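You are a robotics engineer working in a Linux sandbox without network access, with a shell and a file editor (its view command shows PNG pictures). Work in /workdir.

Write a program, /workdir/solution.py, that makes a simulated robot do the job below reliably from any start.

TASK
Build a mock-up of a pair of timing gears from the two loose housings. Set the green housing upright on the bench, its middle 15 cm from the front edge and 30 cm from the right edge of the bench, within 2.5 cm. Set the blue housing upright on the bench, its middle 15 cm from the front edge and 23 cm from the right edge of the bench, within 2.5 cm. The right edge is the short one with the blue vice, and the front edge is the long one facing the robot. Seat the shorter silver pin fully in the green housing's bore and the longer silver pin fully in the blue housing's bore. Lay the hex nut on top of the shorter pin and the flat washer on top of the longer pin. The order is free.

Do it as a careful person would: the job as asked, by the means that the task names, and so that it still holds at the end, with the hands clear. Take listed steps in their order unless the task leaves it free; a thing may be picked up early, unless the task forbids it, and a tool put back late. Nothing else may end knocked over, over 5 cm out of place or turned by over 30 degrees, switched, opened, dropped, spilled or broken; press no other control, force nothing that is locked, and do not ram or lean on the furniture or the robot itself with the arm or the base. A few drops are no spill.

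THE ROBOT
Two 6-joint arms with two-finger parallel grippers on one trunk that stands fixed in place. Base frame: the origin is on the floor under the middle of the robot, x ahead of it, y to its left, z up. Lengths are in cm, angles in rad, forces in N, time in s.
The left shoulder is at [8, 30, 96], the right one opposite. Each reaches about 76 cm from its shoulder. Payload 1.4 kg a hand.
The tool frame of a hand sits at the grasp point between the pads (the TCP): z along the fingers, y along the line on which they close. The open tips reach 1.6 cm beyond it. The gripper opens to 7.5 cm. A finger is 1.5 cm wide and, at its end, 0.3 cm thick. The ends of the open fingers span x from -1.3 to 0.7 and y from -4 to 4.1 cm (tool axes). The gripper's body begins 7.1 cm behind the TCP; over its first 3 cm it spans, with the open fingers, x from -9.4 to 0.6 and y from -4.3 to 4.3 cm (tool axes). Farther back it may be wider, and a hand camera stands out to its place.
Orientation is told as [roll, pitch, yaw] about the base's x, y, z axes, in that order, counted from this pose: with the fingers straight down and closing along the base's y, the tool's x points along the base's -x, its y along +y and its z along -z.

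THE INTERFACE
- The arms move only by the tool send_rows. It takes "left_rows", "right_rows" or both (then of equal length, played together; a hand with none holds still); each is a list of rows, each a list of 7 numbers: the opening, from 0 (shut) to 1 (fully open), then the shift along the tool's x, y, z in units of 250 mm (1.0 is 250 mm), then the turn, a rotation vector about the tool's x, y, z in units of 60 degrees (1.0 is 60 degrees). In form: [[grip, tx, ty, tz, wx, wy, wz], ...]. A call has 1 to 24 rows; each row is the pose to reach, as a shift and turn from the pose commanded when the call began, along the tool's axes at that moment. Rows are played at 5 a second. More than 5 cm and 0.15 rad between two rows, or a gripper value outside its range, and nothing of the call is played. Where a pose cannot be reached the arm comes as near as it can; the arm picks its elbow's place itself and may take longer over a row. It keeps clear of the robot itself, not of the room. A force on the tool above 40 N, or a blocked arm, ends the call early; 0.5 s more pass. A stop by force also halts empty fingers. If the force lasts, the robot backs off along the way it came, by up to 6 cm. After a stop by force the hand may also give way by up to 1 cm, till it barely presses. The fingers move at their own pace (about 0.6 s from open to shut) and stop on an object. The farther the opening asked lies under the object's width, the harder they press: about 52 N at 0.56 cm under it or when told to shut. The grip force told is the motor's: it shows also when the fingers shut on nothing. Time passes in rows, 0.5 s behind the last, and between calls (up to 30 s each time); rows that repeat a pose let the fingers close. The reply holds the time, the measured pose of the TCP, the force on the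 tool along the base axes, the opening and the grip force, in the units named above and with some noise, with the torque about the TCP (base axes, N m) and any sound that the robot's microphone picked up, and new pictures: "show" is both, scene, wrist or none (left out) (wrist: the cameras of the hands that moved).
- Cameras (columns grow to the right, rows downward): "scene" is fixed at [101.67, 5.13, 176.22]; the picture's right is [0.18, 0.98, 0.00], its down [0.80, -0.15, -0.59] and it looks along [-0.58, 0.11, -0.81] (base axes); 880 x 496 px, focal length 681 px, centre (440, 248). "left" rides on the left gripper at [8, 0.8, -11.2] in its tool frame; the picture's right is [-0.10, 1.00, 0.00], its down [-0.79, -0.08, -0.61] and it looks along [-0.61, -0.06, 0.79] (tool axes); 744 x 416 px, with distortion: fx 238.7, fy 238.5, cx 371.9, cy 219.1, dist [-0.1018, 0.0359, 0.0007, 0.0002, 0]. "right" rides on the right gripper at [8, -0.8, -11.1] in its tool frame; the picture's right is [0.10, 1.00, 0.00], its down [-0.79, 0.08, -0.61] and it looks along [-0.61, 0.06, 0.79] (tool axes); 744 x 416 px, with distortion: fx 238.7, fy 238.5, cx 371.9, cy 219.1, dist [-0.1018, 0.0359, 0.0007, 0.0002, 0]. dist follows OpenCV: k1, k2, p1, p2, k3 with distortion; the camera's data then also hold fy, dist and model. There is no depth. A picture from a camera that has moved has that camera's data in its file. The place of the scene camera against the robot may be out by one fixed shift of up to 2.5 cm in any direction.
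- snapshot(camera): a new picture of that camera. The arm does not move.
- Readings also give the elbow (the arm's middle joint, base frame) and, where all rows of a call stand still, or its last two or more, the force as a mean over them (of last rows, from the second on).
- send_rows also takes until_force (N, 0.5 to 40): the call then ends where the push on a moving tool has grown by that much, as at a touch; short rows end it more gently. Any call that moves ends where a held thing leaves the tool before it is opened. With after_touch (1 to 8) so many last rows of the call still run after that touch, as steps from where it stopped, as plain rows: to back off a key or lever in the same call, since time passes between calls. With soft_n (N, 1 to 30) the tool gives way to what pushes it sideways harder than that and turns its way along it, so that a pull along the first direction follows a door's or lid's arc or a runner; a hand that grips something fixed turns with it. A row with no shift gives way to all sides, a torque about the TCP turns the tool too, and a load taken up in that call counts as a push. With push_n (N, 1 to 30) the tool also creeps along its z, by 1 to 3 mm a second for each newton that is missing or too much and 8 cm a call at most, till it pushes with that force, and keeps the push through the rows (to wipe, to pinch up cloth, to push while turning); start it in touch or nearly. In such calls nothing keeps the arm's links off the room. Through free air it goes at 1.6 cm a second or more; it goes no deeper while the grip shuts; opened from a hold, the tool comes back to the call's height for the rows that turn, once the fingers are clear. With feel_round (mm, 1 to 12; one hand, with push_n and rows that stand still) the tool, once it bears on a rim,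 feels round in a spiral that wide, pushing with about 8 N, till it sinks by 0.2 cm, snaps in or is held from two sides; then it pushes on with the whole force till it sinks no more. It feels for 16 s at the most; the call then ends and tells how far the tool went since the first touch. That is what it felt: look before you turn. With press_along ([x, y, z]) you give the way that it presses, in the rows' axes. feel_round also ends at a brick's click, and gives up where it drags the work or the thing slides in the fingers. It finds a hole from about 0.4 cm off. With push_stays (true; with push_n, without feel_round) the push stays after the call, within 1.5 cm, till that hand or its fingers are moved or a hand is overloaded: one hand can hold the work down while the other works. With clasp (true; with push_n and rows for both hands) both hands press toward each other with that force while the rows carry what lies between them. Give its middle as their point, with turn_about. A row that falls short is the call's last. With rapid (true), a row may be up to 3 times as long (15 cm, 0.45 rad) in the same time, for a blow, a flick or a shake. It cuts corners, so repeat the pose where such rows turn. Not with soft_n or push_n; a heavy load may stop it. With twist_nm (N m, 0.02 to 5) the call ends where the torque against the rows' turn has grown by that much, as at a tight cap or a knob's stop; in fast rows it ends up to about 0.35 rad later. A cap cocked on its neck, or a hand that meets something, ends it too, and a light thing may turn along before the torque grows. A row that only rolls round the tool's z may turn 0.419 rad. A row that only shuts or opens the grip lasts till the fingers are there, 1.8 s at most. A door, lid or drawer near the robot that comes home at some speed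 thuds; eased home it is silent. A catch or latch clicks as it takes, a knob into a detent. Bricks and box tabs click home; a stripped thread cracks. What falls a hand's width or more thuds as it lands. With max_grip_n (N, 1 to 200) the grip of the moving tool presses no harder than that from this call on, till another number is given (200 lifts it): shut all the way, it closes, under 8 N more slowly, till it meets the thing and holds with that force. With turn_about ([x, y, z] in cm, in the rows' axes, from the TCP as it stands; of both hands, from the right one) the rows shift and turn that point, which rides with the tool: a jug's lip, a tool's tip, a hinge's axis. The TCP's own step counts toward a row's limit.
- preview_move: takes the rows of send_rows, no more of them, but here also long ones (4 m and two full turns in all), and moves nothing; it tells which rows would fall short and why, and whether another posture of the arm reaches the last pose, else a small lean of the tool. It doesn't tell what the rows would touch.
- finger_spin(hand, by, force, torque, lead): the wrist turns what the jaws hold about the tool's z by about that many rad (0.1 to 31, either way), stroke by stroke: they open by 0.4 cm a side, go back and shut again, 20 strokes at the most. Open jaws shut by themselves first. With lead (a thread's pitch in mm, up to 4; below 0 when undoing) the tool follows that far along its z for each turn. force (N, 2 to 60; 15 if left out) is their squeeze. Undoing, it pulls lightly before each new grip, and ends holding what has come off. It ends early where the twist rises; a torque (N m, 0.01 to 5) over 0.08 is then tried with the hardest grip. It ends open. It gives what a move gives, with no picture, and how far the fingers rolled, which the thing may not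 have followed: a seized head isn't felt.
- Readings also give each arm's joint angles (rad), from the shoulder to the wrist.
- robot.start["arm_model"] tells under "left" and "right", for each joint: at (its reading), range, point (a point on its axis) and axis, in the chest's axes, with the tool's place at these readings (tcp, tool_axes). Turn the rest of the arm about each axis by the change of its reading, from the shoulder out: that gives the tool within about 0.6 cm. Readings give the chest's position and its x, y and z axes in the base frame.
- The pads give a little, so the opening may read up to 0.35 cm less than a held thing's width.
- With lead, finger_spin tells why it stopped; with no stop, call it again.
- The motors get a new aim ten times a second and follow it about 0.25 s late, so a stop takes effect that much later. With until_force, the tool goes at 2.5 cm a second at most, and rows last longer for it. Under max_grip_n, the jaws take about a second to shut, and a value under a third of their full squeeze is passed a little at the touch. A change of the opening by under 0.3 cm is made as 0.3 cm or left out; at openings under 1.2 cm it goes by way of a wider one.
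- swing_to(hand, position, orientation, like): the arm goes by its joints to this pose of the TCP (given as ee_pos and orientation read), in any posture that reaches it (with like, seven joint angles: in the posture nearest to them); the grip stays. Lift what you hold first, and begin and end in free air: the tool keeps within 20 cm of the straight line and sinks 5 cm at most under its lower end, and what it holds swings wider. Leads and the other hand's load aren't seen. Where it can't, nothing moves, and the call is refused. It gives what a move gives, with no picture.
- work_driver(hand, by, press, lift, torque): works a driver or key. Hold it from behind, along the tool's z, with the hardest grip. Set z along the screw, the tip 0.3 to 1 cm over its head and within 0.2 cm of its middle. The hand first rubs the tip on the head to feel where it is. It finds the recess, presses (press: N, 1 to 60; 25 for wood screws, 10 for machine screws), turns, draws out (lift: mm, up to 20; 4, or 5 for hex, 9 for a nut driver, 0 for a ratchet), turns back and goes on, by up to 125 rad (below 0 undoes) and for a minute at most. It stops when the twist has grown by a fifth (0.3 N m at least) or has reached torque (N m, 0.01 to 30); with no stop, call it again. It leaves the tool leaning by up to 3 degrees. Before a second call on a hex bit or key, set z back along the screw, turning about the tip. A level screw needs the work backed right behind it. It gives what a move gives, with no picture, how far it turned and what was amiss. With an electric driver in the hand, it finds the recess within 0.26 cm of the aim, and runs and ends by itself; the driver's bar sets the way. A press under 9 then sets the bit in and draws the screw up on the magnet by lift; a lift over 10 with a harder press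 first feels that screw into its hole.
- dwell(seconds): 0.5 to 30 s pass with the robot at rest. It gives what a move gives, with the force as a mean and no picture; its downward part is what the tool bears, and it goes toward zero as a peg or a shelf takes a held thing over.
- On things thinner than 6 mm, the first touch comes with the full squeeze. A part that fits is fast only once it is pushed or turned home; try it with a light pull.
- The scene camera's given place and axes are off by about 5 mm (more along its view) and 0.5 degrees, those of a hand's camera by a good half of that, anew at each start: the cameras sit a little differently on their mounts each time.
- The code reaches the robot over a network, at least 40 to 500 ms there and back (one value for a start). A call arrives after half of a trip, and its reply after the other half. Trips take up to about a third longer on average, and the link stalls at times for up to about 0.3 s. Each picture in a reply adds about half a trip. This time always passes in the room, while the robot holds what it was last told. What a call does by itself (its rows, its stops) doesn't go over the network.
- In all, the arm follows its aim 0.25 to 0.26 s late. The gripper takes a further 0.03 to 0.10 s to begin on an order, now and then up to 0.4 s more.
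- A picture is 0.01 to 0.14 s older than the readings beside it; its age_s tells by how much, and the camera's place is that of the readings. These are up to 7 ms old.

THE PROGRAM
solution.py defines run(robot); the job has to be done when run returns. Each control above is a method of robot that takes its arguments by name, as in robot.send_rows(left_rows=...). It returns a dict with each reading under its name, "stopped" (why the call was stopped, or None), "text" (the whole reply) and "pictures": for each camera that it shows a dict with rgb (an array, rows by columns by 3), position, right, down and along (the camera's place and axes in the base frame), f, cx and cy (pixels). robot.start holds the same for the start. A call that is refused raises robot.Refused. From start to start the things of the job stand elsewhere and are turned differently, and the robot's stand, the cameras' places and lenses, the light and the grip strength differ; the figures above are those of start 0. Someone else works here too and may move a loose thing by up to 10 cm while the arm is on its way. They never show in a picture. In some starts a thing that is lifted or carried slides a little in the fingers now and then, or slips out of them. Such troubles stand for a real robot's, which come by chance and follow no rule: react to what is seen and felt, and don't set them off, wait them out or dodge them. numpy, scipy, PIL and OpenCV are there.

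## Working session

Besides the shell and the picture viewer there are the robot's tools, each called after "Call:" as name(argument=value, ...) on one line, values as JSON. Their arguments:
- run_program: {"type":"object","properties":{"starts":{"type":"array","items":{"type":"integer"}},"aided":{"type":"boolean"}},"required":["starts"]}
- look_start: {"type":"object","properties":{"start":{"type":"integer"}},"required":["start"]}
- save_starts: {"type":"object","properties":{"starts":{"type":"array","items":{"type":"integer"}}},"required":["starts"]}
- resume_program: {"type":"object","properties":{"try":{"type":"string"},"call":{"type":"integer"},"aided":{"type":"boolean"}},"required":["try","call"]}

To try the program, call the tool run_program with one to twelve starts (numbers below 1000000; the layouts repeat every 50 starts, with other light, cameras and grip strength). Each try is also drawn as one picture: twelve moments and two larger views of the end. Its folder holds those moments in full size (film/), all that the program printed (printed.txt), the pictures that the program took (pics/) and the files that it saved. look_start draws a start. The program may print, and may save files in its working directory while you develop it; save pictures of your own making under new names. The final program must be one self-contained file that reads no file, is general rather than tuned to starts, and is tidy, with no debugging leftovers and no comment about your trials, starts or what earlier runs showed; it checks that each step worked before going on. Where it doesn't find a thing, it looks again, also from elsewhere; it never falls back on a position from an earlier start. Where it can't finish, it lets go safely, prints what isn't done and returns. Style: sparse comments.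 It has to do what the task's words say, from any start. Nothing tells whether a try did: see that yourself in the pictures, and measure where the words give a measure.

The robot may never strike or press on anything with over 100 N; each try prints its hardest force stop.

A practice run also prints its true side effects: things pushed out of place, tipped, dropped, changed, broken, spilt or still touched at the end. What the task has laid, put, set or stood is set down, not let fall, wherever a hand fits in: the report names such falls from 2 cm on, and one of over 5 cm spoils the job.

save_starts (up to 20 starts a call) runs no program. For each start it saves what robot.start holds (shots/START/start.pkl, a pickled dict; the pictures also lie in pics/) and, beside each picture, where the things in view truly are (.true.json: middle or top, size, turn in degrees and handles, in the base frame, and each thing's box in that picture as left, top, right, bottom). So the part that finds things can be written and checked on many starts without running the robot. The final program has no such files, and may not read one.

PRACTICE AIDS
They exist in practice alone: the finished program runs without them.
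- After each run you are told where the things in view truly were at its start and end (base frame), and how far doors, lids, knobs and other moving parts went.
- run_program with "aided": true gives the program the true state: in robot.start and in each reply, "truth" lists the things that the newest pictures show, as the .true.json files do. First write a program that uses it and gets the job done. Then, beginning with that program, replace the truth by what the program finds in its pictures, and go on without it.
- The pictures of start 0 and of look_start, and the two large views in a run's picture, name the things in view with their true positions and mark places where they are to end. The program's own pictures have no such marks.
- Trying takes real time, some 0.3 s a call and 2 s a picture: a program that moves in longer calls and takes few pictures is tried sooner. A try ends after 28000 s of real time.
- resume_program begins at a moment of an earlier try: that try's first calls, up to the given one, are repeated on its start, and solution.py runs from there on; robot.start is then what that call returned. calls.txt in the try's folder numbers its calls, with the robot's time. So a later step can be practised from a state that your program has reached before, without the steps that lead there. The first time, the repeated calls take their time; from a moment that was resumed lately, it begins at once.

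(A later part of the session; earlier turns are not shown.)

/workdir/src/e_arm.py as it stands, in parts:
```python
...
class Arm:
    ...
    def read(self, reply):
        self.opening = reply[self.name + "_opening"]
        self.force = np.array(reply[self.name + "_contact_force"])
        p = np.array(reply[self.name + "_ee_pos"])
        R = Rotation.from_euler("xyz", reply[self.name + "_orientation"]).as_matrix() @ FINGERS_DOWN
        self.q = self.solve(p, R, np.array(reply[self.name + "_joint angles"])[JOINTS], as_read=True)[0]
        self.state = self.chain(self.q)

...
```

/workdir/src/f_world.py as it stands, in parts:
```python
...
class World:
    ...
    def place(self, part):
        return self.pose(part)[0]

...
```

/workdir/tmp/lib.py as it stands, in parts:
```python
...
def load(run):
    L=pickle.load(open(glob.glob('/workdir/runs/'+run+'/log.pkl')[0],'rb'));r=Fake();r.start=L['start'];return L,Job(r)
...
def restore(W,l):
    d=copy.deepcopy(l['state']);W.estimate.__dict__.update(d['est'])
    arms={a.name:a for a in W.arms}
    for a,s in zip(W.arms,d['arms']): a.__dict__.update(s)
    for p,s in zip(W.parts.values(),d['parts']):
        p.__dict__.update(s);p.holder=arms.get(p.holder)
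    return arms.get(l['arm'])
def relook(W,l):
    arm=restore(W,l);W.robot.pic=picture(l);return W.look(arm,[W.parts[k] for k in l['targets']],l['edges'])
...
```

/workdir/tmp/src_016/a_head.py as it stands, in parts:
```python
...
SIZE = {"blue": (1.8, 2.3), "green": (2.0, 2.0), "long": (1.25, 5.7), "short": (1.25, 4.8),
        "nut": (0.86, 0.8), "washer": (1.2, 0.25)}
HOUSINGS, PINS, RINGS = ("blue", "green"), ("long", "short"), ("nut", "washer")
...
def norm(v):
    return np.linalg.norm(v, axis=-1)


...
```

Call:
run_program(starts=[100,103,104,105,106,108,109,110,111,112,113,114], aided=true)

```text
start 100: the program ran to its end; ended at 385 s after 214 calls; force stops 0; side effects: none; picture: runs/025_start100/film.png
truly, at the start (base frame, cm): spare bearing housing middle [44.5, 16.9, 83.0], turned -152.0 degrees; right bench top top [46.0, 29.0, 82.0], turned -90.0 degrees; chipped bearing housing middle [42.0, -21.0, 83.1], turned -90.0 degrees; short aluminium pin middle [55.3, 11.0, 84.4], turned -156.0 degrees; bore top [44.5, 16.9, 82.0], turned -132.0 degrees; aluminium pin middle [44.2, -27.0, 84.8], turned 174.0 degrees; bore top [42.0, -21.0, 82.0], turned -102.0 degrees; nut middle [37.9, -6.0, 82.4], turned -122.0 degrees; washer middle [40.3, -2.4, 82.1], turned 95.0 degrees; parts scale tare button middle [61.4, 20.5, 83.9], slid to -0.0 (shut 0.0, open 0.2); pad of batch cards middle [65.0, 45.0, 82.4], turned -93.0 degrees; parts scale middle [70.0, 26.0, 82.9], turned -90.0 degrees; sponge middle [64.0, 8.0, 83.6]
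truly, at the end (base frame, cm): spare bearing housing middle [46.9, -0.7, 83.0], turned -171.0 degrees; right bench top top [46.0, 29.0, 82.0], turned -90.0 degrees; chipped bearing housing middle [47.3, -8.2, 83.1], turned -85.0 degrees; short aluminium pin middle [46.9, -0.7, 84.4], turned 179.0 degrees; bore top [46.9, -0.7, 82.0], turned -151.0 degrees; aluminium pin middle [47.3, -8.3, 84.8], turned -163.0 degrees; bore top [47.3, -8.2, 82.0], turned -97.0 degrees; nut middle [47.0, -0.7, 87.2], turned -97.0 degrees; washer middle [47.2, -8.3, 87.8], turned 102.0 degrees; parts scale tare button middle [61.4, 20.5, 83.9], slid to -0.0 (shut 0.0, open 0.2); pad of batch cards middle [65.0, 45.0, 82.4], turned -93.0 degrees; vice jaw middle [70.0, -28.7, 88.4], slid to 0.0 (shut 0.0, open 8.0)
truly, parts that move: parts scale tare button slides from 0 (shut) to 2 (open) mm: -0 at the start, -0 to -0 on the way, -0 at the end; vice jaw slides from 0 (shut) to 80 (open) mm: 0 at the start, 0 to 0 on the way, 0 at the end; vice screw bar turns from 0 (shut) to 200 (open) degrees: 0 at the start, 0 to 0 on the way, 0 at the end; spray bottle trigger turns from 0 (shut) to 20 (open) degrees: -0 at the start, -0 to -0 on the way, -0 at the end
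blue 0.4 green 0.3 short 0.0 z2.4 long 0.1 z2.8 nut 0.1 z5.2 washer 0.1 z5.8
looks 63 cpu 21 []

start 103: the program ran to its end; ended at 320 s after 199 calls; force stops 0; side effects: none; picture: runs/025_start103/film.png
truly, at the start (base frame, cm): spare bearing housing middle [42.3, 10.4, 83.0], turned -112.0 degrees; right bench top top [46.0, 29.0, 82.0], turned -90.0 degrees; chipped bearing housing middle [39.7, -16.7, 83.1], turned -94.0 degrees; short aluminium pin middle [45.2, 23.5, 84.4], turned 42.0 degrees; bore top [42.3, 10.4, 82.0], turned -92.0 degrees; aluminium pin middle [53.4, -23.0, 84.8], turned 9.0 degrees; bore top [39.7, -16.7, 82.0], turned -106.0 degrees; nut middle [41.2, -5.4, 82.4], turned 21.0 degrees; washer middle [33.1, -13.4, 82.1], turned -95.0 degrees; pad of batch cards middle [65.0, 45.0, 82.4], turned -93.0 degrees
truly, at the end (base frame, cm): spare bearing housing middle [47.1, -0.8, 83.0], turned -131.0 degrees; right bench top top [46.0, 29.0, 82.0], turned -90.0 degrees; chipped bearing housing middle [47.0, -8.4, 83.1], turned -87.0 degrees; short aluminium pin middle [47.1, -0.8, 84.4], turned 14.0 degrees; bore top [47.1, -0.8, 82.0], turned -111.0 degrees; aluminium pin middle [47.0, -8.3, 84.8], turned 38.0 degrees; bore top [47.0, -8.4, 82.0], turned -99.0 degrees; nut middle [47.3, -0.7, 87.2], turned 25.0 degrees; washer middle [46.9, -8.5, 87.8], turned -99.0 degrees; parts scale tare button middle [61.4, 20.5, 83.9], slid to -0.0 (shut 0.0, open 0.2); pad of batch cards middle [65.0, 45.0, 82.4], turned -93.0 degrees
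truly, parts that move: vice jaw slides from 0 (shut) to 80 (open) mm: 0 at the start, 0 to 0 on the way, 0 at the end; parts scale tare button slides from 0 (shut) to 2 (open) mm: -0 at the start, -0 to -0 on the way, -0 at the end; vice screw bar turns from 0 (shut) to 200 (open) degrees: 0 at the start, 0 to 0 on the way, 0 at the end; spray bottle trigger turns from 0 (shut) to 20 (open) degrees: -0 at the start, -0 to -0 on the way, -0 at the end
blue 0.4 green 0.2 short 0.0 z2.4 long 0.1 z2.8 nut 0.2 z5.2 washer 0.2 z5.8
looks 57 cpu 18 []

start 104: the program ran to its end; ended at 337 s after 208 calls; force stops 0; side effects: none; picture: runs/025_start104/film.png
truly, at the start (base frame, cm): spare bearing housing middle [46.7, 13.0, 83.0], turned -102.0 degrees; right bench top top [51.0, 29.0, 82.0], turned -90.0 degrees; chipped bearing housing middle [48.4, -19.3, 83.1], turned 115.0 degrees; short aluminium pin middle [60.4, 1.9, 84.4], turned -162.0 degrees; bore top [46.7, 13.0, 82.0], turned -82.0 degrees; aluminium pin middle [60.4, -7.7, 84.8], turned -126.0 degrees; bore top [48.4, -19.3, 82.0], turned 103.0 degrees; nut middle [50.2, 5.7, 82.4], turned 121.0 degrees; washer middle [40.7, -15.2, 82.1], turned 156.0 degrees
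truly, at the end (base frame, cm): spare bearing housing middle [51.9, -1.0, 83.0], turned -104.0 degrees; right bench top top [51.0, 29.0, 82.0], turned -90.0 degrees; chipped bearing housing middle [51.7, -8.0, 83.1], turned 128.0 degrees; short aluminium pin middle [51.9, -1.0, 84.4], turned -178.0 degrees; bore top [51.9, -1.0, 82.0], turned -84.0 degrees; aluminium pin middle [51.8, -8.0, 84.8], turned -112.0 degrees; bore top [51.7, -8.0, 82.0], turned 116.0 degrees; nut middle [51.9, -1.2, 87.2], turned 120.0 degrees; washer middle [51.8, -7.9, 87.8], turned 161.0 degrees; parts scale tare button middle [66.4, 20.5, 83.9], slid to -0.0 (shut 0.0, open 0.2)
truly, parts that move: parts scale tare button slides from 0 (shut) to 2 (open) mm: -0 at the start, -0 to -0 on the way, -0 at the end; vice jaw slides from 0 (shut) to 80 (open) mm: 0 at the start, 0 to 0 on the way, 0 at the end; vice screw bar turns from 0 (shut) to 200 (open) degrees: 0 at the start, 0 to 0 on the way, 0 at the end; spray bottle trigger turns from 0 (shut) to 20 (open) degrees: -0 at the start, -0 to -0 on the way, -0 at the end
blue 0.3 green 0.1 short 0.0 z2.4 long 0.1 z2.8 nut 0.2 z5.2 washer 0.1 z5.8
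looks 57 cpu 20 []

start 105: the program ran to its end; ended at 349 s after 201 calls; force stops 0; side effects: none; picture: runs/025_start105/film.png
truly, at the start (base frame, cm): spare bearing housing middle [49.2, 8.1, 83.0], turned -60.0 degrees; right bench top top [51.0, 24.0, 82.0], turned -90.0 degrees; chipped bearing housing middle [50.7, -26.7, 83.1], turned -176.0 degrees; short aluminium pin middle [59.5, -5.8, 84.4], turned 40.0 degrees; bore top [49.2, 8.1, 82.0], turned -40.0 degrees; aluminium pin middle [64.2, -29.9, 84.8], turned -177.0 degrees; bore top [50.7, -26.7, 82.0], turned 172.0 degrees; nut middle [49.4, 1.2, 82.4], turned 83.0 degrees; washer middle [43.8, -13.2, 82.1], turned -57.0 degrees; parts scale tare button middle [66.4, 15.5, 83.9], slid to -0.0 (shut 0.0, open 0.2)
truly, at the end (base frame, cm): spare bearing housing middle [52.0, -5.7, 83.0], turned -81.0 degrees; right bench top top [51.0, 24.0, 82.0], turned -90.0 degrees; chipped bearing housing middle [51.9, -13.0, 83.1], turned -160.0 degrees; short aluminium pin middle [52.0, -5.8, 84.4], turned 54.0 degrees; bore top [52.0, -5.7, 82.0], turned -61.0 degrees; aluminium pin middle [52.0, -13.0, 84.8], turned -156.0 degrees; bore top [51.9, -13.0, 82.0], turned -172.0 degrees; nut middle [51.9, -5.8, 87.2], turned 88.0 degrees; washer middle [51.9, -13.1, 87.8], turned -55.0 degrees
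truly, parts that move: parts scale tare button slides from 0 (shut) to 2 (open) mm: -0 at the start, -0 to -0 on the way, -0 at the end; vice jaw slides from 0 (shut) to 80 (open) mm: 0 at the start, 0 to 0 on the way, 0 at the end; vice screw bar turns from 0 (shut) to 200 (open) degrees: 0 at the start, 0 to 0 on the way, 0 at the end; spray bottle trigger turns from 0 (shut) to 20 (open) degrees: -0 at the start, -0 to -0 on the way, -0 at the end; third right small parts cabinet drawer slides from 0 (shut) to 125 (open) mm: 0 at the start, 0 to 0 on the way, 0 at the end; bottom right small parts cabinet drawer slides from 0 (shut) to 125 (open) mm: 0 at the start, 0 to 0 on the way, 0 at the end
blue 0.1 green 0.3 short 0.1 z2.4 long 0.1 z2.8 nut 0.1 z5.2 washer 0.1 z5.8
looks 60 cpu 20 []

start 106: the program ran to its end; ended at 319 s after 201 calls; force stops 0; side effects: none; picture: runs/025_start106/film.png
truly, at the start (base frame, cm): spare bearing housing middle [46.8, 22.0, 83.0], turned 9.0 degrees; right bench top top [51.0, 29.0, 82.0], turned -90.0 degrees; chipped bearing housing middle [43.7, -19.0, 83.1], turned -37.0 degrees; short aluminium pin middle [51.4, 5.0, 84.4], turned -60.0 degrees; bore top [46.8, 22.0, 82.0], turned 29.0 degrees; aluminium pin middle [59.6, -14.0, 84.8], turned -75.0 degrees; bore top [43.7, -19.0, 82.0], turned -49.0 degrees; nut middle [38.3, 9.8, 82.4], turned -163.0 degrees; washer middle [39.7, -6.9, 82.1], turned 52.0 degrees; parts scale tare button middle [66.4, 20.5, 83.9], slid to -0.0 (shut 0.0, open 0.2)
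truly, at the end (base frame, cm): spare bearing housing middle [52.0, -1.0, 83.0], turned -34.0 degrees; right bench top top [51.0, 29.0, 82.0], turned -90.0 degrees; chipped bearing housing middle [51.9, -8.4, 83.1], turned -27.0 degrees; short aluminium pin middle [52.0, -1.1, 84.4], turned -65.0 degrees; bore top [52.0, -1.0, 82.0], turned -14.0 degrees; aluminium pin middle [52.0, -8.3, 84.8], turned -56.0 degrees; bore top [51.9, -8.4, 82.0], turned -39.0 degrees; nut middle [52.1, -1.2, 87.2], turned -154.0 degrees; washer middle [52.1, -8.5, 87.8], turned 41.0 degrees; parts scale tare button middle [66.4, 20.5, 83.9], slid to -0.0 (shut 0.0, open 0.2)
truly, parts that move: parts scale tare button slides from 0 (shut) to 2 (open) mm: -0 at the start, -0 to -0 on the way, -0 at the end; vice jaw slides from 0 (shut) to 80 (open) mm: 0 at the start, 0 to 0 on the way, 0 at the end; vice screw bar turns from 0 (shut) to 200 (open) degrees: 0 at the start, 0 to 0 on the way, 0 at the end; spray bottle trigger turns from 0 (shut) to 20 (open) degrees: -0 at the start, -0 to -0 on the way, -0 at the end
blue 0.4 green 0.0 short 0.1 z2.4 long 0.1 z2.8 nut 0.1 z5.2 washer 0.2 z5.8
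looks 58 cpu 20 []

start 108: the program ran to its end; ended at 348 s after 204 calls; force stops 0; side effects: none; picture: runs/025_start108/film.png
truly, at the start (base frame, cm): spare bearing housing middle [50.5, 20.1, 83.0], turned 71.0 degrees; right bench top top [56.0, 29.0, 82.0], turned -90.0 degrees; chipped bearing housing middle [48.2, -11.3, 83.1], turned -177.0 degrees; short aluminium pin middle [61.0, 12.7, 84.4], turned 119.0 degrees; bore top [50.5, 20.1, 82.0], turned 91.0 degrees; aluminium pin middle [60.8, -14.1, 84.8], turned 134.0 degrees; bore top [48.2, -11.3, 82.0], turned 171.0 degrees; nut middle [51.9, 8.0, 82.4], turned 62.0 degrees; washer middle [48.1, -5.5, 82.1], turned -45.0 degrees
truly, at the end (base frame, cm): spare bearing housing middle [57.1, -0.9, 83.0], turned 53.0 degrees; right bench top top [56.0, 29.0, 82.0], turned -90.0 degrees; chipped bearing housing middle [56.4, -8.4, 83.1], turned -177.0 degrees; short aluminium pin middle [57.1, -0.9, 84.4], turned 105.0 degrees; bore top [57.1, -0.9, 82.0], turned 73.0 degrees; aluminium pin middle [56.4, -8.4, 84.8], turned 141.0 degrees; bore top [56.4, -8.4, 82.0], turned 171.0 degrees; nut middle [57.1, -0.9, 87.2], turned 91.0 degrees; washer middle [56.4, -8.7, 87.8], turned -51.0 degrees
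truly, parts that move: vice jaw slides from 0 (shut) to 80 (open) mm: 0 at the start, 0 to 0 on the way, 0 at the end; spray bottle trigger turns from 0 (shut) to 20 (open) degrees: -0 at the start, -0 to -0 on the way, -0 at the end; vice screw bar turns from 0 (shut) to 200 (open) degrees: 0 at the start, 0 to 0 on the way, 0 at the end; parts scale tare button slides from 0 (shut) to 2 (open) mm: -0 at the start, -0 to -0 on the way, -0 at the end
blue 0.7 green 0.1 short 0.0 z2.4 long 0.0 z2.8 nut 0.0 z5.2 washer 0.3 z5.8
looks 57 cpu 22 []

start 109: the program ran to its end; ended at 707 s after 399 calls; force stops 0; side effects: none; picture: runs/025_start109/film.png
truly, at the start (base frame, cm): spare bearing housing middle [46.9, 27.3, 83.0], turned 30.0 degrees; right bench top top [51.0, 34.0, 82.0], turned -90.0 degrees; chipped bearing housing middle [46.1, -11.9, 83.1], turned -92.0 degrees; short aluminium pin middle [58.2, 22.4, 84.4], turned 141.0 degrees; bore top [46.9, 27.3, 82.0], turned 50.0 degrees; aluminium pin middle [64.1, -18.4, 84.8], turned 25.0 degrees; bore top [46.1, -11.9, 82.0], turned -104.0 degrees; nut middle [41.5, 20.2, 82.4], turned 84.0 degrees; washer middle [38.4, -7.7, 82.1], turned 148.0 degrees; vice screw bar middle [75.0, -32.5, 86.6], turned to 0.0 degrees (shut 0.0, open 200.0); vice jaw middle [75.0, -23.7, 88.4], slid to 0.0 (shut 0.0, open 8.0)
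truly, at the end (base frame, cm): spare bearing housing middle [52.3, 5.2, 83.0], turned 1.0 degrees; right bench top top [51.0, 34.0, 82.0], turned -90.0 degrees; chipped bearing housing middle [51.7, -3.3, 83.1], turned -87.0 degrees; short aluminium pin middle [65.9, 15.7, 83.3], turned 100.0 degrees; bore top [52.3, 5.2, 82.0], turned 21.0 degrees; aluminium pin middle [51.7, -3.3, 84.8], turned 53.0 degrees; bore top [51.7, -3.3, 82.0], turned -99.0 degrees; nut middle [41.5, 20.2, 82.4], turned 84.0 degrees; washer middle [51.3, -3.4, 87.8], turned 166.0 degrees; parts scale tare button middle [66.4, 25.5, 83.9], slid to -0.0 (shut 0.0, open 0.2)
truly, parts that move: vice screw bar turns from 0 (shut) to 200 (open) degrees: 0 at the start, 0 to 0 on the way, 0 at the end; vice jaw slides from 0 (shut) to 80 (open) mm: 0 at the start, 0 to 0 on the way, 0 at the end; parts scale tare button slides from 0 (shut) to 2 (open) mm: -0 at the start, -0 to -0 on the way, -0 at the end; spray bottle trigger turns from 0 (shut) to 20 (open) degrees: -0 at the start, -0 to -0 on the way, -0 at the end; third right small parts cabinet drawer slides from 0 (shut) to 125 (open) mm: 0 at the start, 0 to 0 on the way, 0 at the end; bottom right small parts cabinet drawer slides from 0 (shut) to 125 (open) mm: 0 at the start, 0 to 0 on the way, 0 at the end
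Not done: the shorter pin is not in its place (it was not found)
Not done: the nut is not in its place
blue 0.4 green 1.2 short 17.2 z1.3 long 0.0 z2.8 nut 24.8 z0.4 washer 0.4 z5.8
looks 136 cpu 99 ['long it was not found', "short it doesn't go into the bore", 'long the grip missed it', 'short it was not found', 'short it was not found', 'short it was not found', 'short it was not found']

start 110: the program ran to its end; ended at 345 s after 209 calls; force stops 0; side effects: none; picture: runs/025_start110/film.png
truly, at the start (base frame, cm): spare bearing housing middle [47.1, 17.7, 83.0], turned 36.0 degrees; right bench top top [51.0, 34.0, 82.0], turned -90.0 degrees; chipped bearing housing middle [48.3, -19.0, 83.1], turned -177.0 degrees; short aluminium pin middle [50.9, 29.4, 84.4], turned 29.0 degrees; bore top [47.1, 17.7, 82.0], turned 56.0 degrees; aluminium pin middle [64.7, -0.5, 84.8], turned -172.0 degrees; bore top [48.3, -19.0, 82.0], turned 171.0 degrees; nut middle [55.3, 10.6, 82.4], turned -39.0 degrees; washer middle [46.2, -5.2, 82.1], turned -171.0 degrees
truly, at the end (base frame, cm): spare bearing housing middle [52.0, 4.1, 83.0], turned 15.0 degrees; right bench top top [51.0, 34.0, 82.0], turned -90.0 degrees; chipped bearing housing middle [51.8, -3.0, 83.1], turned -161.0 degrees; short aluminium pin middle [52.0, 4.1, 84.4], turned 0.0 degrees; bore top [52.0, 4.1, 82.0], turned 35.0 degrees; aluminium pin middle [51.9, -3.0, 84.8], turned 169.0 degrees; bore top [51.8, -3.0, 82.0], turned -173.0 degrees; nut middle [51.9, 4.0, 87.2], turned -69.0 degrees; washer middle [51.6, -3.2, 87.8], turned -164.0 degrees; parts scale tare button middle [66.4, 25.5, 83.9], slid to -0.0 (shut 0.0, open 0.2)
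truly, parts that move: parts scale tare button slides from 0 (shut) to 2 (open) mm: -0 at the start, -0 to -0 on the way, -0 at the end; vice jaw slides from 0 (shut) to 80 (open) mm: 0 at the start, 0 to 0 on the way, 0 at the end; vice screw bar turns from 0 (shut) to 200 (open) degrees: 0 at the start, 0 to 0 on the way, 0 at the end; spray bottle trigger turns from 0 (shut) to 20 (open) degrees: -0 at the start, -0 to -0 on the way, -0 at the end
blue 0.2 green 0.1 short 0.0 z2.4 long 0.1 z2.8 nut 0.1 z5.2 washer 0.4 z5.8
looks 62 cpu 22 []

start 111: the program ran to its end; ended at 345 s after 198 calls; force stops 0; side effects: none; picture: runs/025_start111/film.png
truly, at the start (base frame, cm): spare bearing housing middle [41.7, 19.0, 83.0], turned 0.0 degrees; right bench top top [46.0, 29.0, 82.0], turned -90.0 degrees; chipped bearing housing middle [41.2, -22.5, 83.1], turned -168.0 degrees; short aluminium pin middle [51.6, 15.1, 84.4], turned -162.0 degrees; bore top [41.7, 19.0, 82.0], turned 20.0 degrees; aluminium pin middle [58.3, -12.2, 84.8], turned 103.0 degrees; bore top [41.2, -22.5, 82.0], turned -180.0 degrees; nut middle [41.3, -7.1, 82.4], turned -117.0 degrees; washer middle [39.0, -13.6, 82.1], turned -146.0 degrees; parts scale tare button middle [61.4, 20.5, 83.9], slid to -0.0 (shut 0.0, open 0.2); pad of batch cards middle [65.0, 45.0, 82.4], turned -93.0 degrees; parts scale middle [70.0, 26.0, 82.9], turned -90.0 degrees; sponge middle [64.0, 8.0, 83.6]
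truly, at the end (base frame, cm): spare bearing housing middle [46.9, -0.5, 83.0], turned -19.0 degrees; right bench top top [46.0, 29.0, 82.0], turned -90.0 degrees; chipped bearing housing middle [47.3, -7.9, 83.1], turned -153.0 degrees; short aluminium pin middle [46.9, -0.4, 84.4], turned -180.0 degrees; bore top [46.9, -0.5, 82.0], turned 1.0 degrees; aluminium pin middle [47.3, -7.9, 84.8], turned 132.0 degrees; bore top [47.3, -7.9, 82.0], turned -165.0 degrees; nut middle [47.1, -0.4, 87.2], turned -84.0 degrees; washer middle [47.4, -7.7, 87.8], turned -137.0 degrees; parts scale tare button middle [61.4, 20.5, 83.9], slid to -0.0 (shut 0.0, open 0.2); pad of batch cards middle [65.0, 45.0, 82.4], turned -93.0 degrees
truly, parts that move: parts scale tare button slides from 0 (shut) to 2 (open) mm: -0 at the start, -0 to -0 on the way, -0 at the end; vice jaw slides from 0 (shut) to 80 (open) mm: 0 at the start, 0 to 0 on the way, 0 at the end; vice screw bar turns from 0 (shut) to 200 (open) degrees: 0 at the start, 0 to 0 on the way, 0 at the end; spray bottle trigger turns from 0 (shut) to 20 (open) degrees: -0 at the start, -0 to -0 on the way, -0 at the end
blue 0.3 green 0.5 short 0.1 z2.4 long 0.0 z2.8 nut 0.2 z5.2 washer 0.2 z5.8
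looks 59 cpu 21 []

start 112: the program ran to its end; ended at 367 s after 182 calls; force stops 0; side effects: none; picture: runs/025_start112/film.png
truly, at the start (base frame, cm): spare bearing housing middle [41.7, 10.6, 83.0], turned -88.0 degrees; right bench top top [46.0, 29.0, 82.0], turned -90.0 degrees; chipped bearing housing middle [39.9, -13.5, 83.1], turned -3.0 degrees; short aluminium pin middle [42.9, 20.8, 84.4], turned -115.0 degrees; bore top [41.7, 10.6, 82.0], turned -68.0 degrees; aluminium pin middle [59.8, -25.3, 84.8], turned 23.0 degrees; bore top [39.9, -13.5, 82.0], turned -15.0 degrees; nut middle [34.0, 1.3, 82.4], turned -23.0 degrees; washer middle [36.9, -20.4, 82.1], turned -81.0 degrees; parts scale tare button middle [61.4, 20.5, 83.9], slid to -0.0 (shut 0.0, open 0.2); pad of batch cards middle [65.0, 45.0, 82.4], turned -93.0 degrees; parts scale middle [70.0, 26.0, 82.9], turned -90.0 degrees; sponge middle [64.0, 8.0, 83.6]
truly, at the end (base frame, cm): spare bearing housing middle [47.1, -1.1, 83.0], turned -96.0 degrees; right bench top top [46.0, 29.0, 82.0], turned -90.0 degrees; chipped bearing housing middle [46.7, -8.4, 83.1], turned 1.0 degrees; short aluminium pin middle [47.1, -1.0, 84.4], turned -140.0 degrees; bore top [47.1, -1.1, 82.0], turned -76.0 degrees; aluminium pin middle [46.7, -8.4, 84.8], turned 46.0 degrees; bore top [46.7, -8.4, 82.0], turned -11.0 degrees; nut middle [47.0, -1.3, 87.2], turned -27.0 degrees; washer middle [46.7, -8.3, 87.8], turned -77.0 degrees; parts scale tare button middle [61.4, 20.5, 83.9], slid to -0.0 (shut 0.0, open 0.2); pad of batch cards middle [65.0, 45.0, 82.4], turned -93.0 degrees
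truly, parts that move: parts scale tare button slides from 0 (shut) to 2 (open) mm: -0 at the start, -0 to -0 on the way, -0 at the end; vice jaw slides from 0 (shut) to 80 (open) mm: 0 at the start, 0 to 0 on the way, 0 at the end; spray bottle trigger turns from 0 (shut) to 20 (open) degrees: -0 at the start, -0 to -0 on the way, -0 at the end; vice screw bar turns from 0 (shut) to 200 (open) degrees: 0 at the start, 0 to 0 on the way, 0 at the end
blue 0.5 green 0.1 short 0.1 z2.4 long 0.0 z2.8 nut 0.3 z5.2 washer 0.1 z5.8
looks 58 cpu 18 []

start 113: the program ran to its end; ended at 342 s after 212 calls; force stops 0; side effects: none; picture: runs/025_start113/film.png
truly, at the start (base frame, cm): spare bearing housing middle [47.8, 10.0, 83.0], turned 10.0 degrees; right bench top top [51.0, 29.0, 82.0], turned -90.0 degrees; chipped bearing housing middle [48.1, -15.2, 83.1], turned -7.0 degrees; short aluminium pin middle [54.4, 12.8, 84.4], turned -27.0 degrees; bore top [47.8, 10.0, 82.0], turned 30.0 degrees; aluminium pin middle [58.0, -5.5, 84.8], turned -95.0 degrees; bore top [48.1, -15.2, 82.0], turned -19.0 degrees; nut middle [42.3, -5.7, 82.4], turned 98.0 degrees; washer middle [46.3, -0.7, 82.1], turned -99.0 degrees; parts scale tare button middle [66.4, 20.5, 83.9], slid to -0.0 (shut 0.0, open 0.2)
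truly, at the end (base frame, cm): spare bearing housing middle [51.8, -0.8, 83.0], turned 3.0 degrees; right bench top top [51.0, 29.0, 82.0], turned -90.0 degrees; chipped bearing housing middle [52.0, -8.2, 83.1], turned -1.0 degrees; short aluminium pin middle [51.8, -0.8, 84.4], turned -42.0 degrees; bore top [51.8, -0.8, 82.0], turned 23.0 degrees; aluminium pin middle [52.0, -8.2, 84.8], turned -95.0 degrees; bore top [52.0, -8.2, 82.0], turned -13.0 degrees; nut middle [51.9, -0.7, 87.2], turned 94.0 degrees; washer middle [52.2, -8.3, 87.8], turned -78.0 degrees; parts scale tare button middle [66.4, 20.5, 83.9], slid to -0.0 (shut 0.0, open 0.2)
truly, parts that move: parts scale tare button slides from 0 (shut) to 2 (open) mm: -0 at the start, -0 to -0 on the way, -0 at the end; vice jaw slides from 0 (shut) to 80 (open) mm: 0 at the start, 0 to 0 on the way, 0 at the end; vice screw bar turns from 0 (shut) to 200 (open) degrees: 0 at the start, 0 to 0 on the way, 0 at the end; spray bottle trigger turns from 0 (shut) to 20 (open) degrees: -0 at the start, -0 to -0 on the way, -0 at the end
blue 0.2 green 0.3 short 0.0 z2.4 long 0.0 z2.8 nut 0.1 z5.2 washer 0.2 z5.8
looks 64 cpu 27 []

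start 114: the program ran to its end; ended at 340 s after 208 calls; force stops 0; side effects: none; picture: runs/025_start114/film.png
truly, at the start (base frame, cm): spare bearing housing middle [48.1, 24.1, 83.0], turned -160.0 degrees; right bench top top [51.0, 29.0, 82.0], turned -90.0 degrees; chipped bearing housing middle [46.0, -19.9, 83.1], turned -4.0 degrees; short aluminium pin middle [57.1, 22.5, 84.4], turned -15.0 degrees; bore top [48.1, 24.1, 82.0], turned -140.0 degrees; aluminium pin middle [56.3, -21.8, 84.8], turned -96.0 degrees; bore top [46.0, -19.9, 82.0], turned -16.0 degrees; nut middle [41.6, -1.0, 82.4], turned -93.0 degrees; washer middle [40.6, -21.9, 82.1], turned -156.0 degrees; parts scale tare button middle [66.4, 20.5, 83.9], slid to -0.0 (shut 0.0, open 0.2)
truly, at the end (base frame, cm): spare bearing housing middle [51.8, -1.3, 83.0], turned 173.0 degrees; right bench top top [51.0, 29.0, 82.0], turned -90.0 degrees; chipped bearing housing middle [51.9, -8.0, 83.1], turned 8.0 degrees; short aluminium pin middle [51.8, -1.3, 84.4], turned -33.0 degrees; bore top [51.8, -1.3, 82.0], turned -167.0 degrees; aluminium pin middle [51.9, -8.0, 84.8], turned -81.0 degrees; bore top [51.9, -8.0, 82.0], turned -4.0 degrees; nut middle [51.9, -1.3, 87.2], turned -88.0 degrees; washer middle [51.9, -7.9, 87.8], turned -140.0 degrees
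truly, parts that move: parts scale tare button slides from 0 (shut) to 2 (open) mm: -0 at the start, -0 to -0 on the way, -0 at the end; vice jaw slides from 0 (shut) to 80 (open) mm: 0 at the start, 0 to 0 on the way, 0 at the end; vice screw bar turns from 0 (shut) to 200 (open) degrees: 0 at the start, 0 to 0 on the way, 0 at the end; spray bottle trigger turns from 0 (shut) to 20 (open) degrees: -0 at the start, -0 to -0 on the way, -0 at the end
blue 0.1 green 0.4 short 0.0 z2.4 long 0.0 z2.8 nut 0.1 z5.2 washer 0.1 z5.8
looks 58 cpu 20 []
```

```bash
cd /workdir && sed -n 1,135p runs/025_start109/out.txt | cut -c1-200
```

```text
0 find blue
     L0 s  jump 
     also bl* 0.88/0.0 bl 0.90/0.5
     L1 r bl 0.88/0.4 jump [-0.53  0.16  0.25]
6 find green
     L2 s bl 0.88/0.5 jump 
     also gr* 0.89/0.0 gr 0.90/0.4
     L3 l bl 0.68/0.2 gr 0.91/0.5 jump [0.04 0.07 0.25]
     L4 s bl 0.88/0.2 gr 0.91/0.5 jump 
     L5 r bl 0.91/0.9 jump [ 0.17  0.14 -0.01]
     L6 r bl 0.88/0.1 jump [-0.06  0.12 -0.03]
     also edges [0.  0.2] [8 3]
     L7 s bl 0.89/0.3 gr 0.91/0.5 edges [0.19 0.  ] [9 4] jump 
18 find long
     L8 s bl 0.89/0.3 gr 0.91/0.5 edges [0.16 0.  ] [9 4] jump 
     also lo* 0.74/0.0 lorival 0.05/0.0 lo* 0.57/0.0 lorival 0.04/0.0
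     L9 s bl 0.90/0.3 gr 0.91/0.5 edges [0.1 0. ] [8 4] jump 
     also lo* 0.74/0.0 lorival 0.05/0.0 lo* 0.57/0.0 lorival 0.04/0.0
     L10 r bl 0.87/0.1 edges [-0.29 -0.07] [7 4] jump [-0.01  0.05 -0.01]
     L11 l edges [ 0.17 -0.25] [6 2] jump [-0.08 -0.1  -0.06]
     also lo* 0.56/0.0 lorival 0.26/0.0
     L12 l bl 0.90/1.0 gr 0.95/0.9 edges [0.07  nan] [8] jump [ 0.18 -0.29 -0.29]
     L13 l gr 0.93/0.4 edges [0.09  nan] [7] jump [0.07 0.02 0.07]
     L14 l gr 0.90/0.3 jump [-0.05  0.13  0.09]
     also lo* 0.73/0.0 lorival 0.14/0.0
     L15 l bl 0.87/0.0 jump [-0.02  0.11 -0.  ]
     also lo* 0.62/0.0 lorival 0.18/0.0
     L16 r bl 0.81/0.8 edges [-0.   -0.07] [2 3] jump [ 0.02 -0.03 -0.  ]
36 TROUBLE long it was not found
36 find short
     L17 s bl 0.90/0.3 gr 0.91/0.5 edges [0.07 0.  ] [9 4] jump 
     also sh* 0.78/0.0 shrival -0.05/0.0 sh 0.81/0.4
     L18 r sh 0.67/2.9 shrival 0.06/0.0 jump [0. 0. 0.]
     also sh* 0.68/0.0 shrival -0.00/0.0 sh 0.69/0.2 shrival 0.01/0.0
     L19 r bl 0.77/0.7 sh 0.59/2.2 shrival 0.10/0.0 jump [-0.06  0.09  0.02]
     also sh* 0.57/0.0 shrival 0.02/0.0
     L20 r sh 0.64/3.0 shrival -0.05/0.0 jump [-0.02  0.05 -0.47]
44 find nut
     L21 s bl 0.90/0.3 gr 0.91/0.5 sh 0.80/3.9 edges [0.05 0.  ] [8 4] jump 
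     also nu* 0.56/0.0 nurival -0.31/0.0 nu 0.53/0.4
     L22 l bl 0.77/0.7 gr 0.92/0.6 nu 0.86/1.1 nurival -0.66/0.0 edges [0.01  nan] [8] jump [-0.13  0.08  0.03]
48 find washer
     L23 s bl 0.89/0.3 gr 0.91/0.5 sh 0.82/1.9 nu 0.50/0.0 edges [0.05 0.  ] [8 4] jump 
     also wa* 0.84/0.0 wa 0.85/0.1
     L24 r bl 0.84/0.4 sh 0.72/3.1 wa 0.40/1.0 edges [0.   0.33] [7 4] jump [-0.05 -0.25 -0.14]
     L25 r bl 0.88/1.4 wa 0.53/1.2 edges [0.04 0.  ] [7 3] jump [-0.06  0.18  0.1 ]
54 corner [ 36.95 -26.03]
54 plan blue None right [25.   24.27 30.15  0.  ] cost 0.29
54 plan blue None right [25.   24.27 30.15  0.  ] cost 0.29
     L26 r bl 0.92/0.4 sh 0.61/2.6 wa 0.46/1.0 jump [-0.19 -0.14  0.15]
     L27 r bl 0.93/0.3 wa 0.76/1.8 jump [-0.15  0.03 -0.06]
60 at [-0.02 -0.02  0.04] | T [ 46.1 -11.9] z-0.05 tilt 0
61 grip 3.59 | T [ 46.1 -11.9] z0.05 tilt 0
61 leg 10 1.40 | T [ 46.1 -11.9] z0.05 tilt 0
     L28 r bl 0.81/0.9 gr 0.74/1.3 sh 0.73/2.9 jump [ 0.   -0.01 -0.24]
67 down [-0.29 -0.17 -0.12] | T [51.7 -3.4] z0.25 tilt 2
     L29 r bl 0.92/0.8 gr 0.76/0.7 sh 0.77/2.6 jump [-0.05  0.1  -0.17]
70 left [-0.64 -0.19  0.  ] True | T [51.7 -3.3] z-0.05 tilt 0
     L30 s bl 0.91/1.5 gr 0.91/0.5 sh 0.82/2.1 nu 0.50/0.0 wa 0.81/0.0 edges [ 0.03 -0.02] [9 4] jump 
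73 find long
     L31 s bl 0.92/1.2 gr 0.90/0.3 sh 0.82/2.1 nu 0.51/0.0 wa 0.81/0.0 edges [0.04 0.  ] [8 4] jump 
     also lo* 0.55/0.0 lo 0.56/0.0
     L32 l bl 0.83/0.4 lo 0.79/4.8 jump [-0.06  0.13  0.24]
76 plan green None left [ 25.    -3.53 -29.17   0.  ] cost 0.29
76 plan green None left [ 25.    -3.53 -29.17   0.  ] cost 0.29
     L33 l bl 0.79/2.0 gr 0.95/0.1 lo 0.74/3.3 nu 0.80/0.8 jump [-0.03 -0.08  0.09]
     L34 l bl 0.72/1.4 gr 0.86/0.9 lo 0.92/2.0 nu 0.74/0.8 jump [-0.05  0.11 -0.05]
83 at [-0.11  0.03 -0.09] | T [46.9 27.3] z0.00 tilt 0
84 grip 4.00 | T [46.9 27.4] z0.00 tilt 0
84 leg 21 1.40 | T [46.9 27.4] z0.00 tilt 0
     L35 l bl 0.82/1.9 gr 0.93/0.1 wa 0.73/0.5 jump [-0.23 -0.37 -0.35]
91 down [-0.04  0.16 -0.03] | T [51.8  4.4] z0.00 tilt 0
     L36 l bl 0.88/1.9 gr 0.95/0.0 wa 0.71/0.7 jump [-0.22 -0.33 -0.15]
94 left [-0.16  0.1   0.  ] True | T [51.8  4.4] z0.00 tilt 0
     L37 s bl 0.91/0.3 gr 0.89/0.5 lo 0.59/3.2 sh 0.81/2.8 nu 0.52/0.7 wa 0.81/0.0 edges [0. 0.] [9 4] jump 
97 plan short None right [40.    1.07 36.81  0.  ] cost 0.95
97 plan short None right [40.    1.07 36.81  0.  ] cost 0.95
     L38 r sh 0.74/1.0 jump [-0.06  0.14 -0.18]
     L39 r sh 0.75/2.2 jump [-0.05  0.23 -0.1 ]
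104 at [-0.04  0.09  0.  ] | T [ 6.4 18. ] z0.00 tilt 0
105 grip 2.41 | T [ 6.4 18. ] z0.00 tilt 0
105 leg 15 1.60 | T [ 6.4 18. ] z0.00 tilt 0
108 leg 8 2.03 | T [ 6.4 18. ] z0.00 tilt 0
     L40 r bl 0.85/1.4 gr 0.76/2.0 lo 0.58/2.6 sh 0.56/1.7 jump [-0.17 -0.05  0.34]
     L41 r bl 0.72/1.0 gr 0.65/0.8 lo 0.72/1.9 sh 0.44/0.6 jump [-0.35 -0.11 -0.04]
     also sh 0.46/0.9
     L42 r bl 0.66/2.1 gr 0.64/0.5 lo 0.57/2.6 sh 0.46/1.7 jump [-0.07  0.17  0.09]
121 hover [0.63 0.18 0.51] | T [ 6.3 17.8] z0.00 tilt 0
124 dip [ 0.64 -0.09  0.32] | T [ 6.3 17.8] z0.00 tilt 0
127 swept [0.51 0.01 0.13] | T [ 6.2 17.8] z0.00 tilt 0
     L43 r bl 0.84/1.6 gr 0.81/0.1 lo 0.51/3.3 sh 0.62/0.7 jump [-0.22  0.21  0.3 ]
     L44 r bl 0.69/1.6 gr 0.62/1.0 lo 0.75/0.5 sh 0.36/2.2 jump [-0.03 -0.26 -0.06]
     also sh 0.38/0.8
     L45 r bl 0.70/1.0 gr 0.64/1.2 lo 0.67/1.0 sh 0.38/0.3 jump [-0.02 -0.03  0.05]
     also sh 0.39/0.3
139 hover [0.83 0.1  0.51] | T [ 6.1 17.6] z0.00 tilt 0
142 dip [ 1.03 -0.04  0.39] | T [ 6.  17.5] z0.00 tilt 0
145 swept [0.58 0.15 0.12] | T [ 6.  17.5] z0.00 tilt 0
     L46 r bl 0.79/0.7 gr 0.71/0.4 lo 0.54/3.0 sh 0.61/0.0 jump [-0.15  0.1   0.22]
     L47 r bl 0.63/0.6 gr 0.63/0.3 lo 0.71/0.5 sh 0.36/0.8 jump [-0.06 -0.09 -0.11]
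     also sh 0.33/0.2
     L48 r bl 0.74/1.3 gr 0.63/2.0 lo 0.66/1.7 sh 0.41/0.5 jump [ 0.08 -0.09  0.09]
     also sh 0.41/0.4
157 hover [ 0.52 -0.07  0.43] | T [ 6.  17.2] z0.00 tilt 0
160 dip [0.77 0.22 0.32] | T [ 5.8 17.1] z0.00 tilt 0
163 swept [-0.02 -0.12 -0.4 ] | T [ 5.9 17.3] z0.00 tilt 0
164 upright [-0.17 -0.07 -1.41] | T [ 6.1 17.4] z0.00 tilt 0
169 TROUBLE short it doesn't go into the bore | T [ 5.9 17.2] z0.00 tilt 0
169 leg 10 1.40 | T [ 5.9 17.2] z0.00 tilt 0
     L49 r gr 0.83/1.0 sh 0.58/0.1 nu 0.77/0.1 jump [ 0.01 -0.03  0.  ]
     L50 r gr 0.75/0.5 lo 0.66/2.5 sh 0.61/0.4 nu 0.70/0.0 jump [-0.01 -0.03  0.04]
178 down [-2.99  9.37  0.75] | T [ 5.9 17.2] z0.00 tilt 0
     L51 r gr 0.88/0.5 lo 0.29/1.4 sh 0.64/1.8 nu 0.77/0.4 jump [-0.   -0.01 -0.  ]
181 left [-2.67  9.66  0.  ] True | T [ 5.9 17.2] z0.00 tilt 0
     L52 s bl 0.92/0.3 gr 0.91/0.5 lo 0.60/1.3 sh 0.58/1.6 nu 0.51/0.7 wa 0.82/0.0 edges [ 0.01 -0.03] [9 4] jump 
183 find long
     L53 l bl 0.82/0.5 gr 0.95/0.8 lo 0.78/3.1 sh 0.72/7.7 jump [ 0.02  0.16 -0.01]
185 plan long None left [ 35.    -8.29 -36.26   0.  ] cost 0.56
185 plan long None left [ 35.    -8.29 -36.26   0.  ] cost 0.56
     L54 l gr 0.85/0.4 lo 0.73/6.3 sh 0.57/4.5 jump [0.08 0.01 0.08]
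     L55 l gr 0.59/2.4 lo 0.53/2.9 sh 0.45/1.2 jump [-0.01 -0.02  0.23]
191 at [-0.02 -0.01 -0.01] | T [-2.1 18.2] z-0.05 tilt 0
192 grip 0.00 | T [-2.1 18.2] z-0.05 tilt 0
194 TROUBLE long the grip missed it | T [-2.1 18.2] z-0.05 tilt 0
     L56 s bl 0.92/0.3 gr 0.91/0.5 lo 0.00/0.1 sh 0.60/3.0 nu 0.49/0.0 wa 0.80/0.0 edges [ 0.02 -0.02] [9 4] jump 
196 find long
     L57 l bl 0.84/0.6 gr 0.95/0.2 lo 0.08/2.0 sh 0.72/1.4 jump [ 0.06  0.08 -0.01]
     L58 l gr 0.89/0.6 lo 0.07/1.2 sh 0.69/6.2 jump [-0.09 -0.11 -0.03]
     L59 l bl 0.81/0.9 gr 0.87/0.6 lo 0.03/0.2 sh 0.69/5.4 nu 0.82/0.2 jump [-0.05 -0.11 -0.06]
     L60 l bl 0.76/0.9 gr 0.95/0.6 lo 0.09/1.8 sh 0.68/5.2 jump [ 0.07  0.07 -0.02]
     L61 s bl 0.92/0.3 gr 0.91/0.5 sh 0.55/3.7 nu 0.52/0.0 wa 0.81/0.7 edges [0.02 0.  ] [9 4] jump 
     L62 s bl 0.92/0.3 gr 0.90/0.5 sh 0.54/3.7 nu 0.52/0.0 wa 0.80/0.0 edges [ 0.02 -0.02] [9 4] jump 
     L63 r gr 0.90/0.4 sh 0.50/5.7 wa 0.62/1.3 edges [-0.16  0.12] [7 4] jump [0.14 0.01 0.  ]
     also lo* 0.59/0.0 lorival -0.11/0.0 lo 0.52/0.4 lorival -0.11/0.0
     L64 l bl 0.90/0.5 gr 0.80/0.4 lo 0.90/1.7 lorival -0.13/0.0 sh 0.73/2.7 nu 0.83/0.6 wa 0.61/0.2 edges [-0. nan] [4] jump [-0.06  0.01 -0.16]
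```

```bash
cd /workdir && cat tmp/show.py | head -40; cat tmp/zoom.py; python3 tmp/show.py 025_start109 8 16 18 20 raw
```

```text
# show.py run idx... [crop] : logged looks with the fitted outlines
exec(open('/workdir/tmp/lib.py').read());sys.path.insert(0,'/workdir/tmp');from mont import mont
def draw(W,v,pic,z=1,box=None,dots=True):
    im=np.ascontiguousarray(pic['rgb'][...,::-1]);x0,y0,x1,y1=box or (0,0,im.shape[1],im.shape[0])
    im=cv2.resize(im[y0:y1,x0:x1],None,fx=z,fy=z,interpolation=cv2.INTER_CUBIC)
    for part,(p,R) in v.solids.items() if dots else []:
        P=(p+outline(part.kind,(v.eye-p)@R,part.turn_known)@R.T)[:,1::2].reshape(-1,3);P=P[v.shows(P,part)]
        for u in (v.project(P)-[x0,y0]+.5)*z-.5: cv2.circle(im,tuple(int(round(k)) for k in u),0 if z<2 else 1,(0,255,255) if part in v.seen else (0,0,255),-1)
    return im
if __name__=='__main__':
    L,W=load(sys.argv[1]);ims=[];opts=[a for a in sys.argv[2:] if not a.isdigit()]
    for i in [int(a) for a in sys.argv[2:] if a.isdigit()]:
        l=L['looks'][i];v=relook(W,l);arm=v.arm;pic=picture(l)
        im=draw(W,v,pic,3,(272,90,472,270),'raw' not in opts) if 'crop' in opts else cv2.resize(draw(W,v,pic,dots='raw' not in opts),(744,416))
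        if arm: im=np.ascontiguousarray(im[::-1,::-1])
        cv2.putText(im,str(i),(4,16),0,.6,(0,0,255),2);ims.append(im)
    cv2.imwrite('/workdir/tmp/a.png',mont(ims,min(len(ims),3 if 'crop' in opts else 2)))
# zoom.py run kind idx... : crops round a part's true place
exec(open('/workdir/tmp/show.py').read().split("if __name__")[0])
L,W=load(sys.argv[1]);kind=sys.argv[2];ims=[]
for i in [int(a) for a in sys.argv[3:] if a.isdigit()]:
    l=L['looks'][i];NOTES.clear();v=relook(W,l);pic=picture(l)
    c=v.project(np.array(l['truth'][kind]['centre'],float));h=int(np.clip(v.pixels(np.array(l['truth'][kind]['centre'],float))*4.5,25,75))
    x0=int(np.clip(c[0]-h,0,pic['rgb'].shape[1]-2*h));y0=int(np.clip(c[1]-h,0,pic['rgb'].shape[0]-2*h))
    pair=[draw(W,v,pic,150/h,(x0,y0,x0+2*h,y0+2*h),d) for d in(False,True)]
    pair=[cv2.resize(np.ascontiguousarray(im[::-1,::-1]) if v.arm else im,(300,300)) for im in pair]
    im=np.vstack(pair);cv2.putText(im,str(i),(4,16),0,.6,(0,0,255),2);ims.append(im)
    p=W.parts[kind];print(i,' '.join(NOTES),'| est',W.place(p) if p.known else None,'true',l['truth'][kind]['centre'])
cv2.imwrite('/workdir/tmp/a.png',mont(ims,min(len(ims),6)))
```

View /workdir/tmp/a.png

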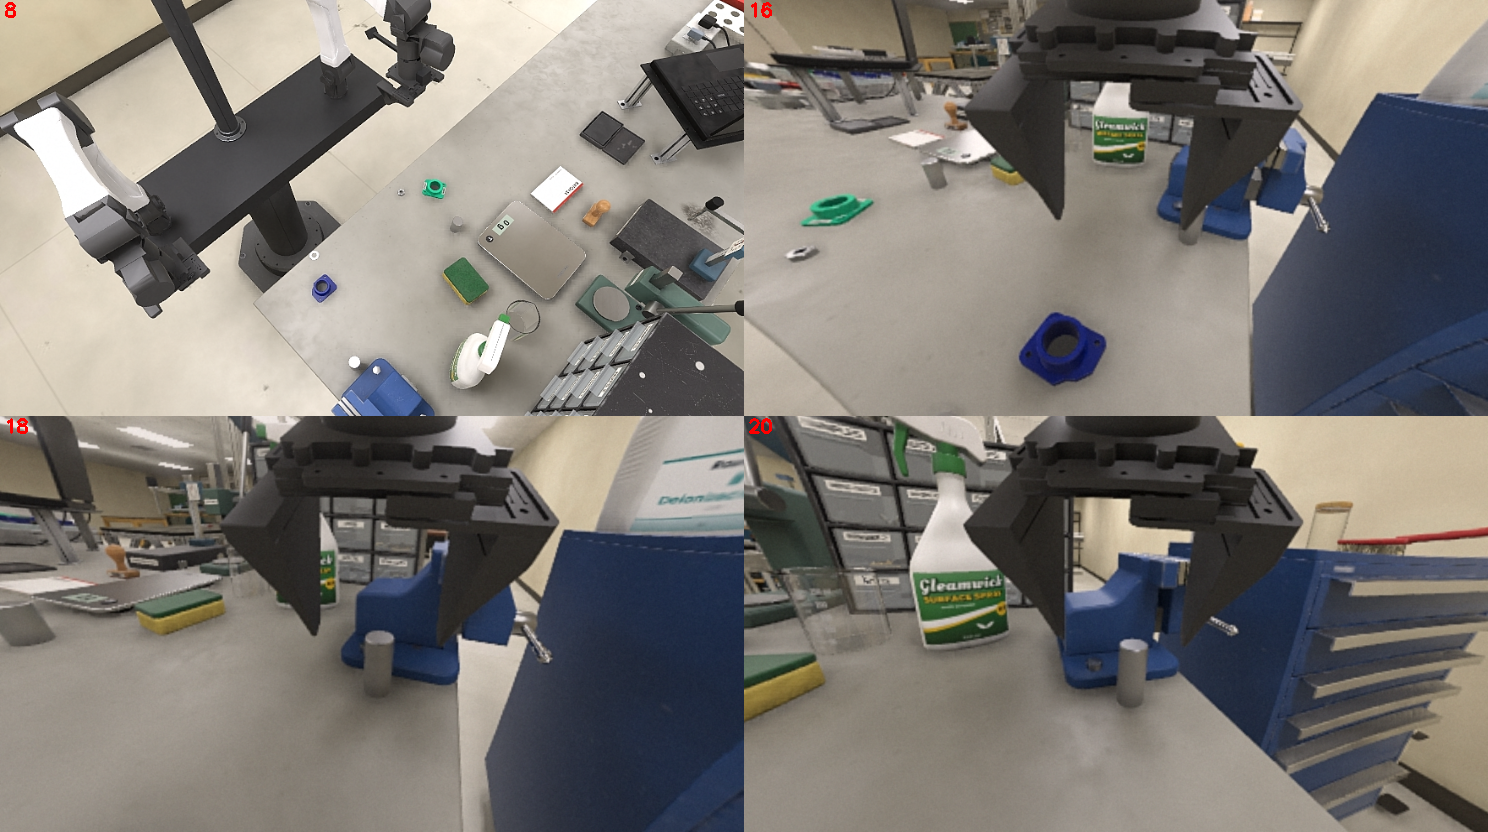

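```bash
cd /workdir && cat > tmp/pinset.py <<'E'
# collects hand views of pins standing free on the bench
exec(open('/workdir/tmp/lib.py').read())
import os
out=[]
for run in sorted(os.listdir('/workdir/runs')):
    if run[:3] not in('016','017','019','024','025') or not os.path.exists('/workdir/runs/'+run+'/log.pkl'): continue
    L,W=load(run)
    for i,l in enumerate(L['looks']):
        if not l['arm']: continue
        for k in PINS:
            T=l['truth'].get(k)
            if k not in l['targets'] or not T: continue
            c=np.array(T['centre'],float)
            if abs(c[2]-82-SIZE[k][1]/2)>.1 or any(norm(c[:2]-l['truth'][h]['centre'][:2])<1 for h in HOUSINGS): continue
            st=[p for p in l['state']['parts'] if p['kind']==k][0]
            if st['holder']: continue
            arm=restore(W,l);x=W.estimate.x
            est=W.place(W.parts[k])
            true=min(PINS,key=lambda j:norm(np.array(l['truth'][j]['centre'][:2])-est[:2]))
            if norm(np.array(l['truth'][true]['centre'][:2])-est[:2])>3: continue
            v=relook(W,l)
            out.append(dict(run=run,i=i,kind=k,true=true,pic=l['pic'],eye=v.eye,axes=v.axes,hand=v.hand,foot=W.place(W.parts[k]),seen=W.parts[k] in v.seen,named=st['named'],
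                 solids={p.kind:s for p,s in v.solids.items() if p.kind!=k}))
pickle.dump(out,open('/workdir/tmp/pinset.pkl','wb'));print(len(out))
E
time python3 tmp/pinset.py 2>&1 | tail -5; cat tmp/mont.py
```

```text
317
import cv2,numpy as np,sys
def mont(ims,cols,scale=1):
    ims=[cv2.resize(i,None,fx=scale,fy=scale,interpolation=cv2.INTER_AREA if scale<1 else cv2.INTER_CUBIC) if scale!=1 else i for i in ims]
    while len(ims)%cols: ims.append(np.zeros_like(ims[0]))
    return np.vstack([np.hstack(ims[i:i+cols]) for i in range(0,len(ims),cols)])
real	0m51.949s
user	1m9.892s
sys	0m1.527s
```

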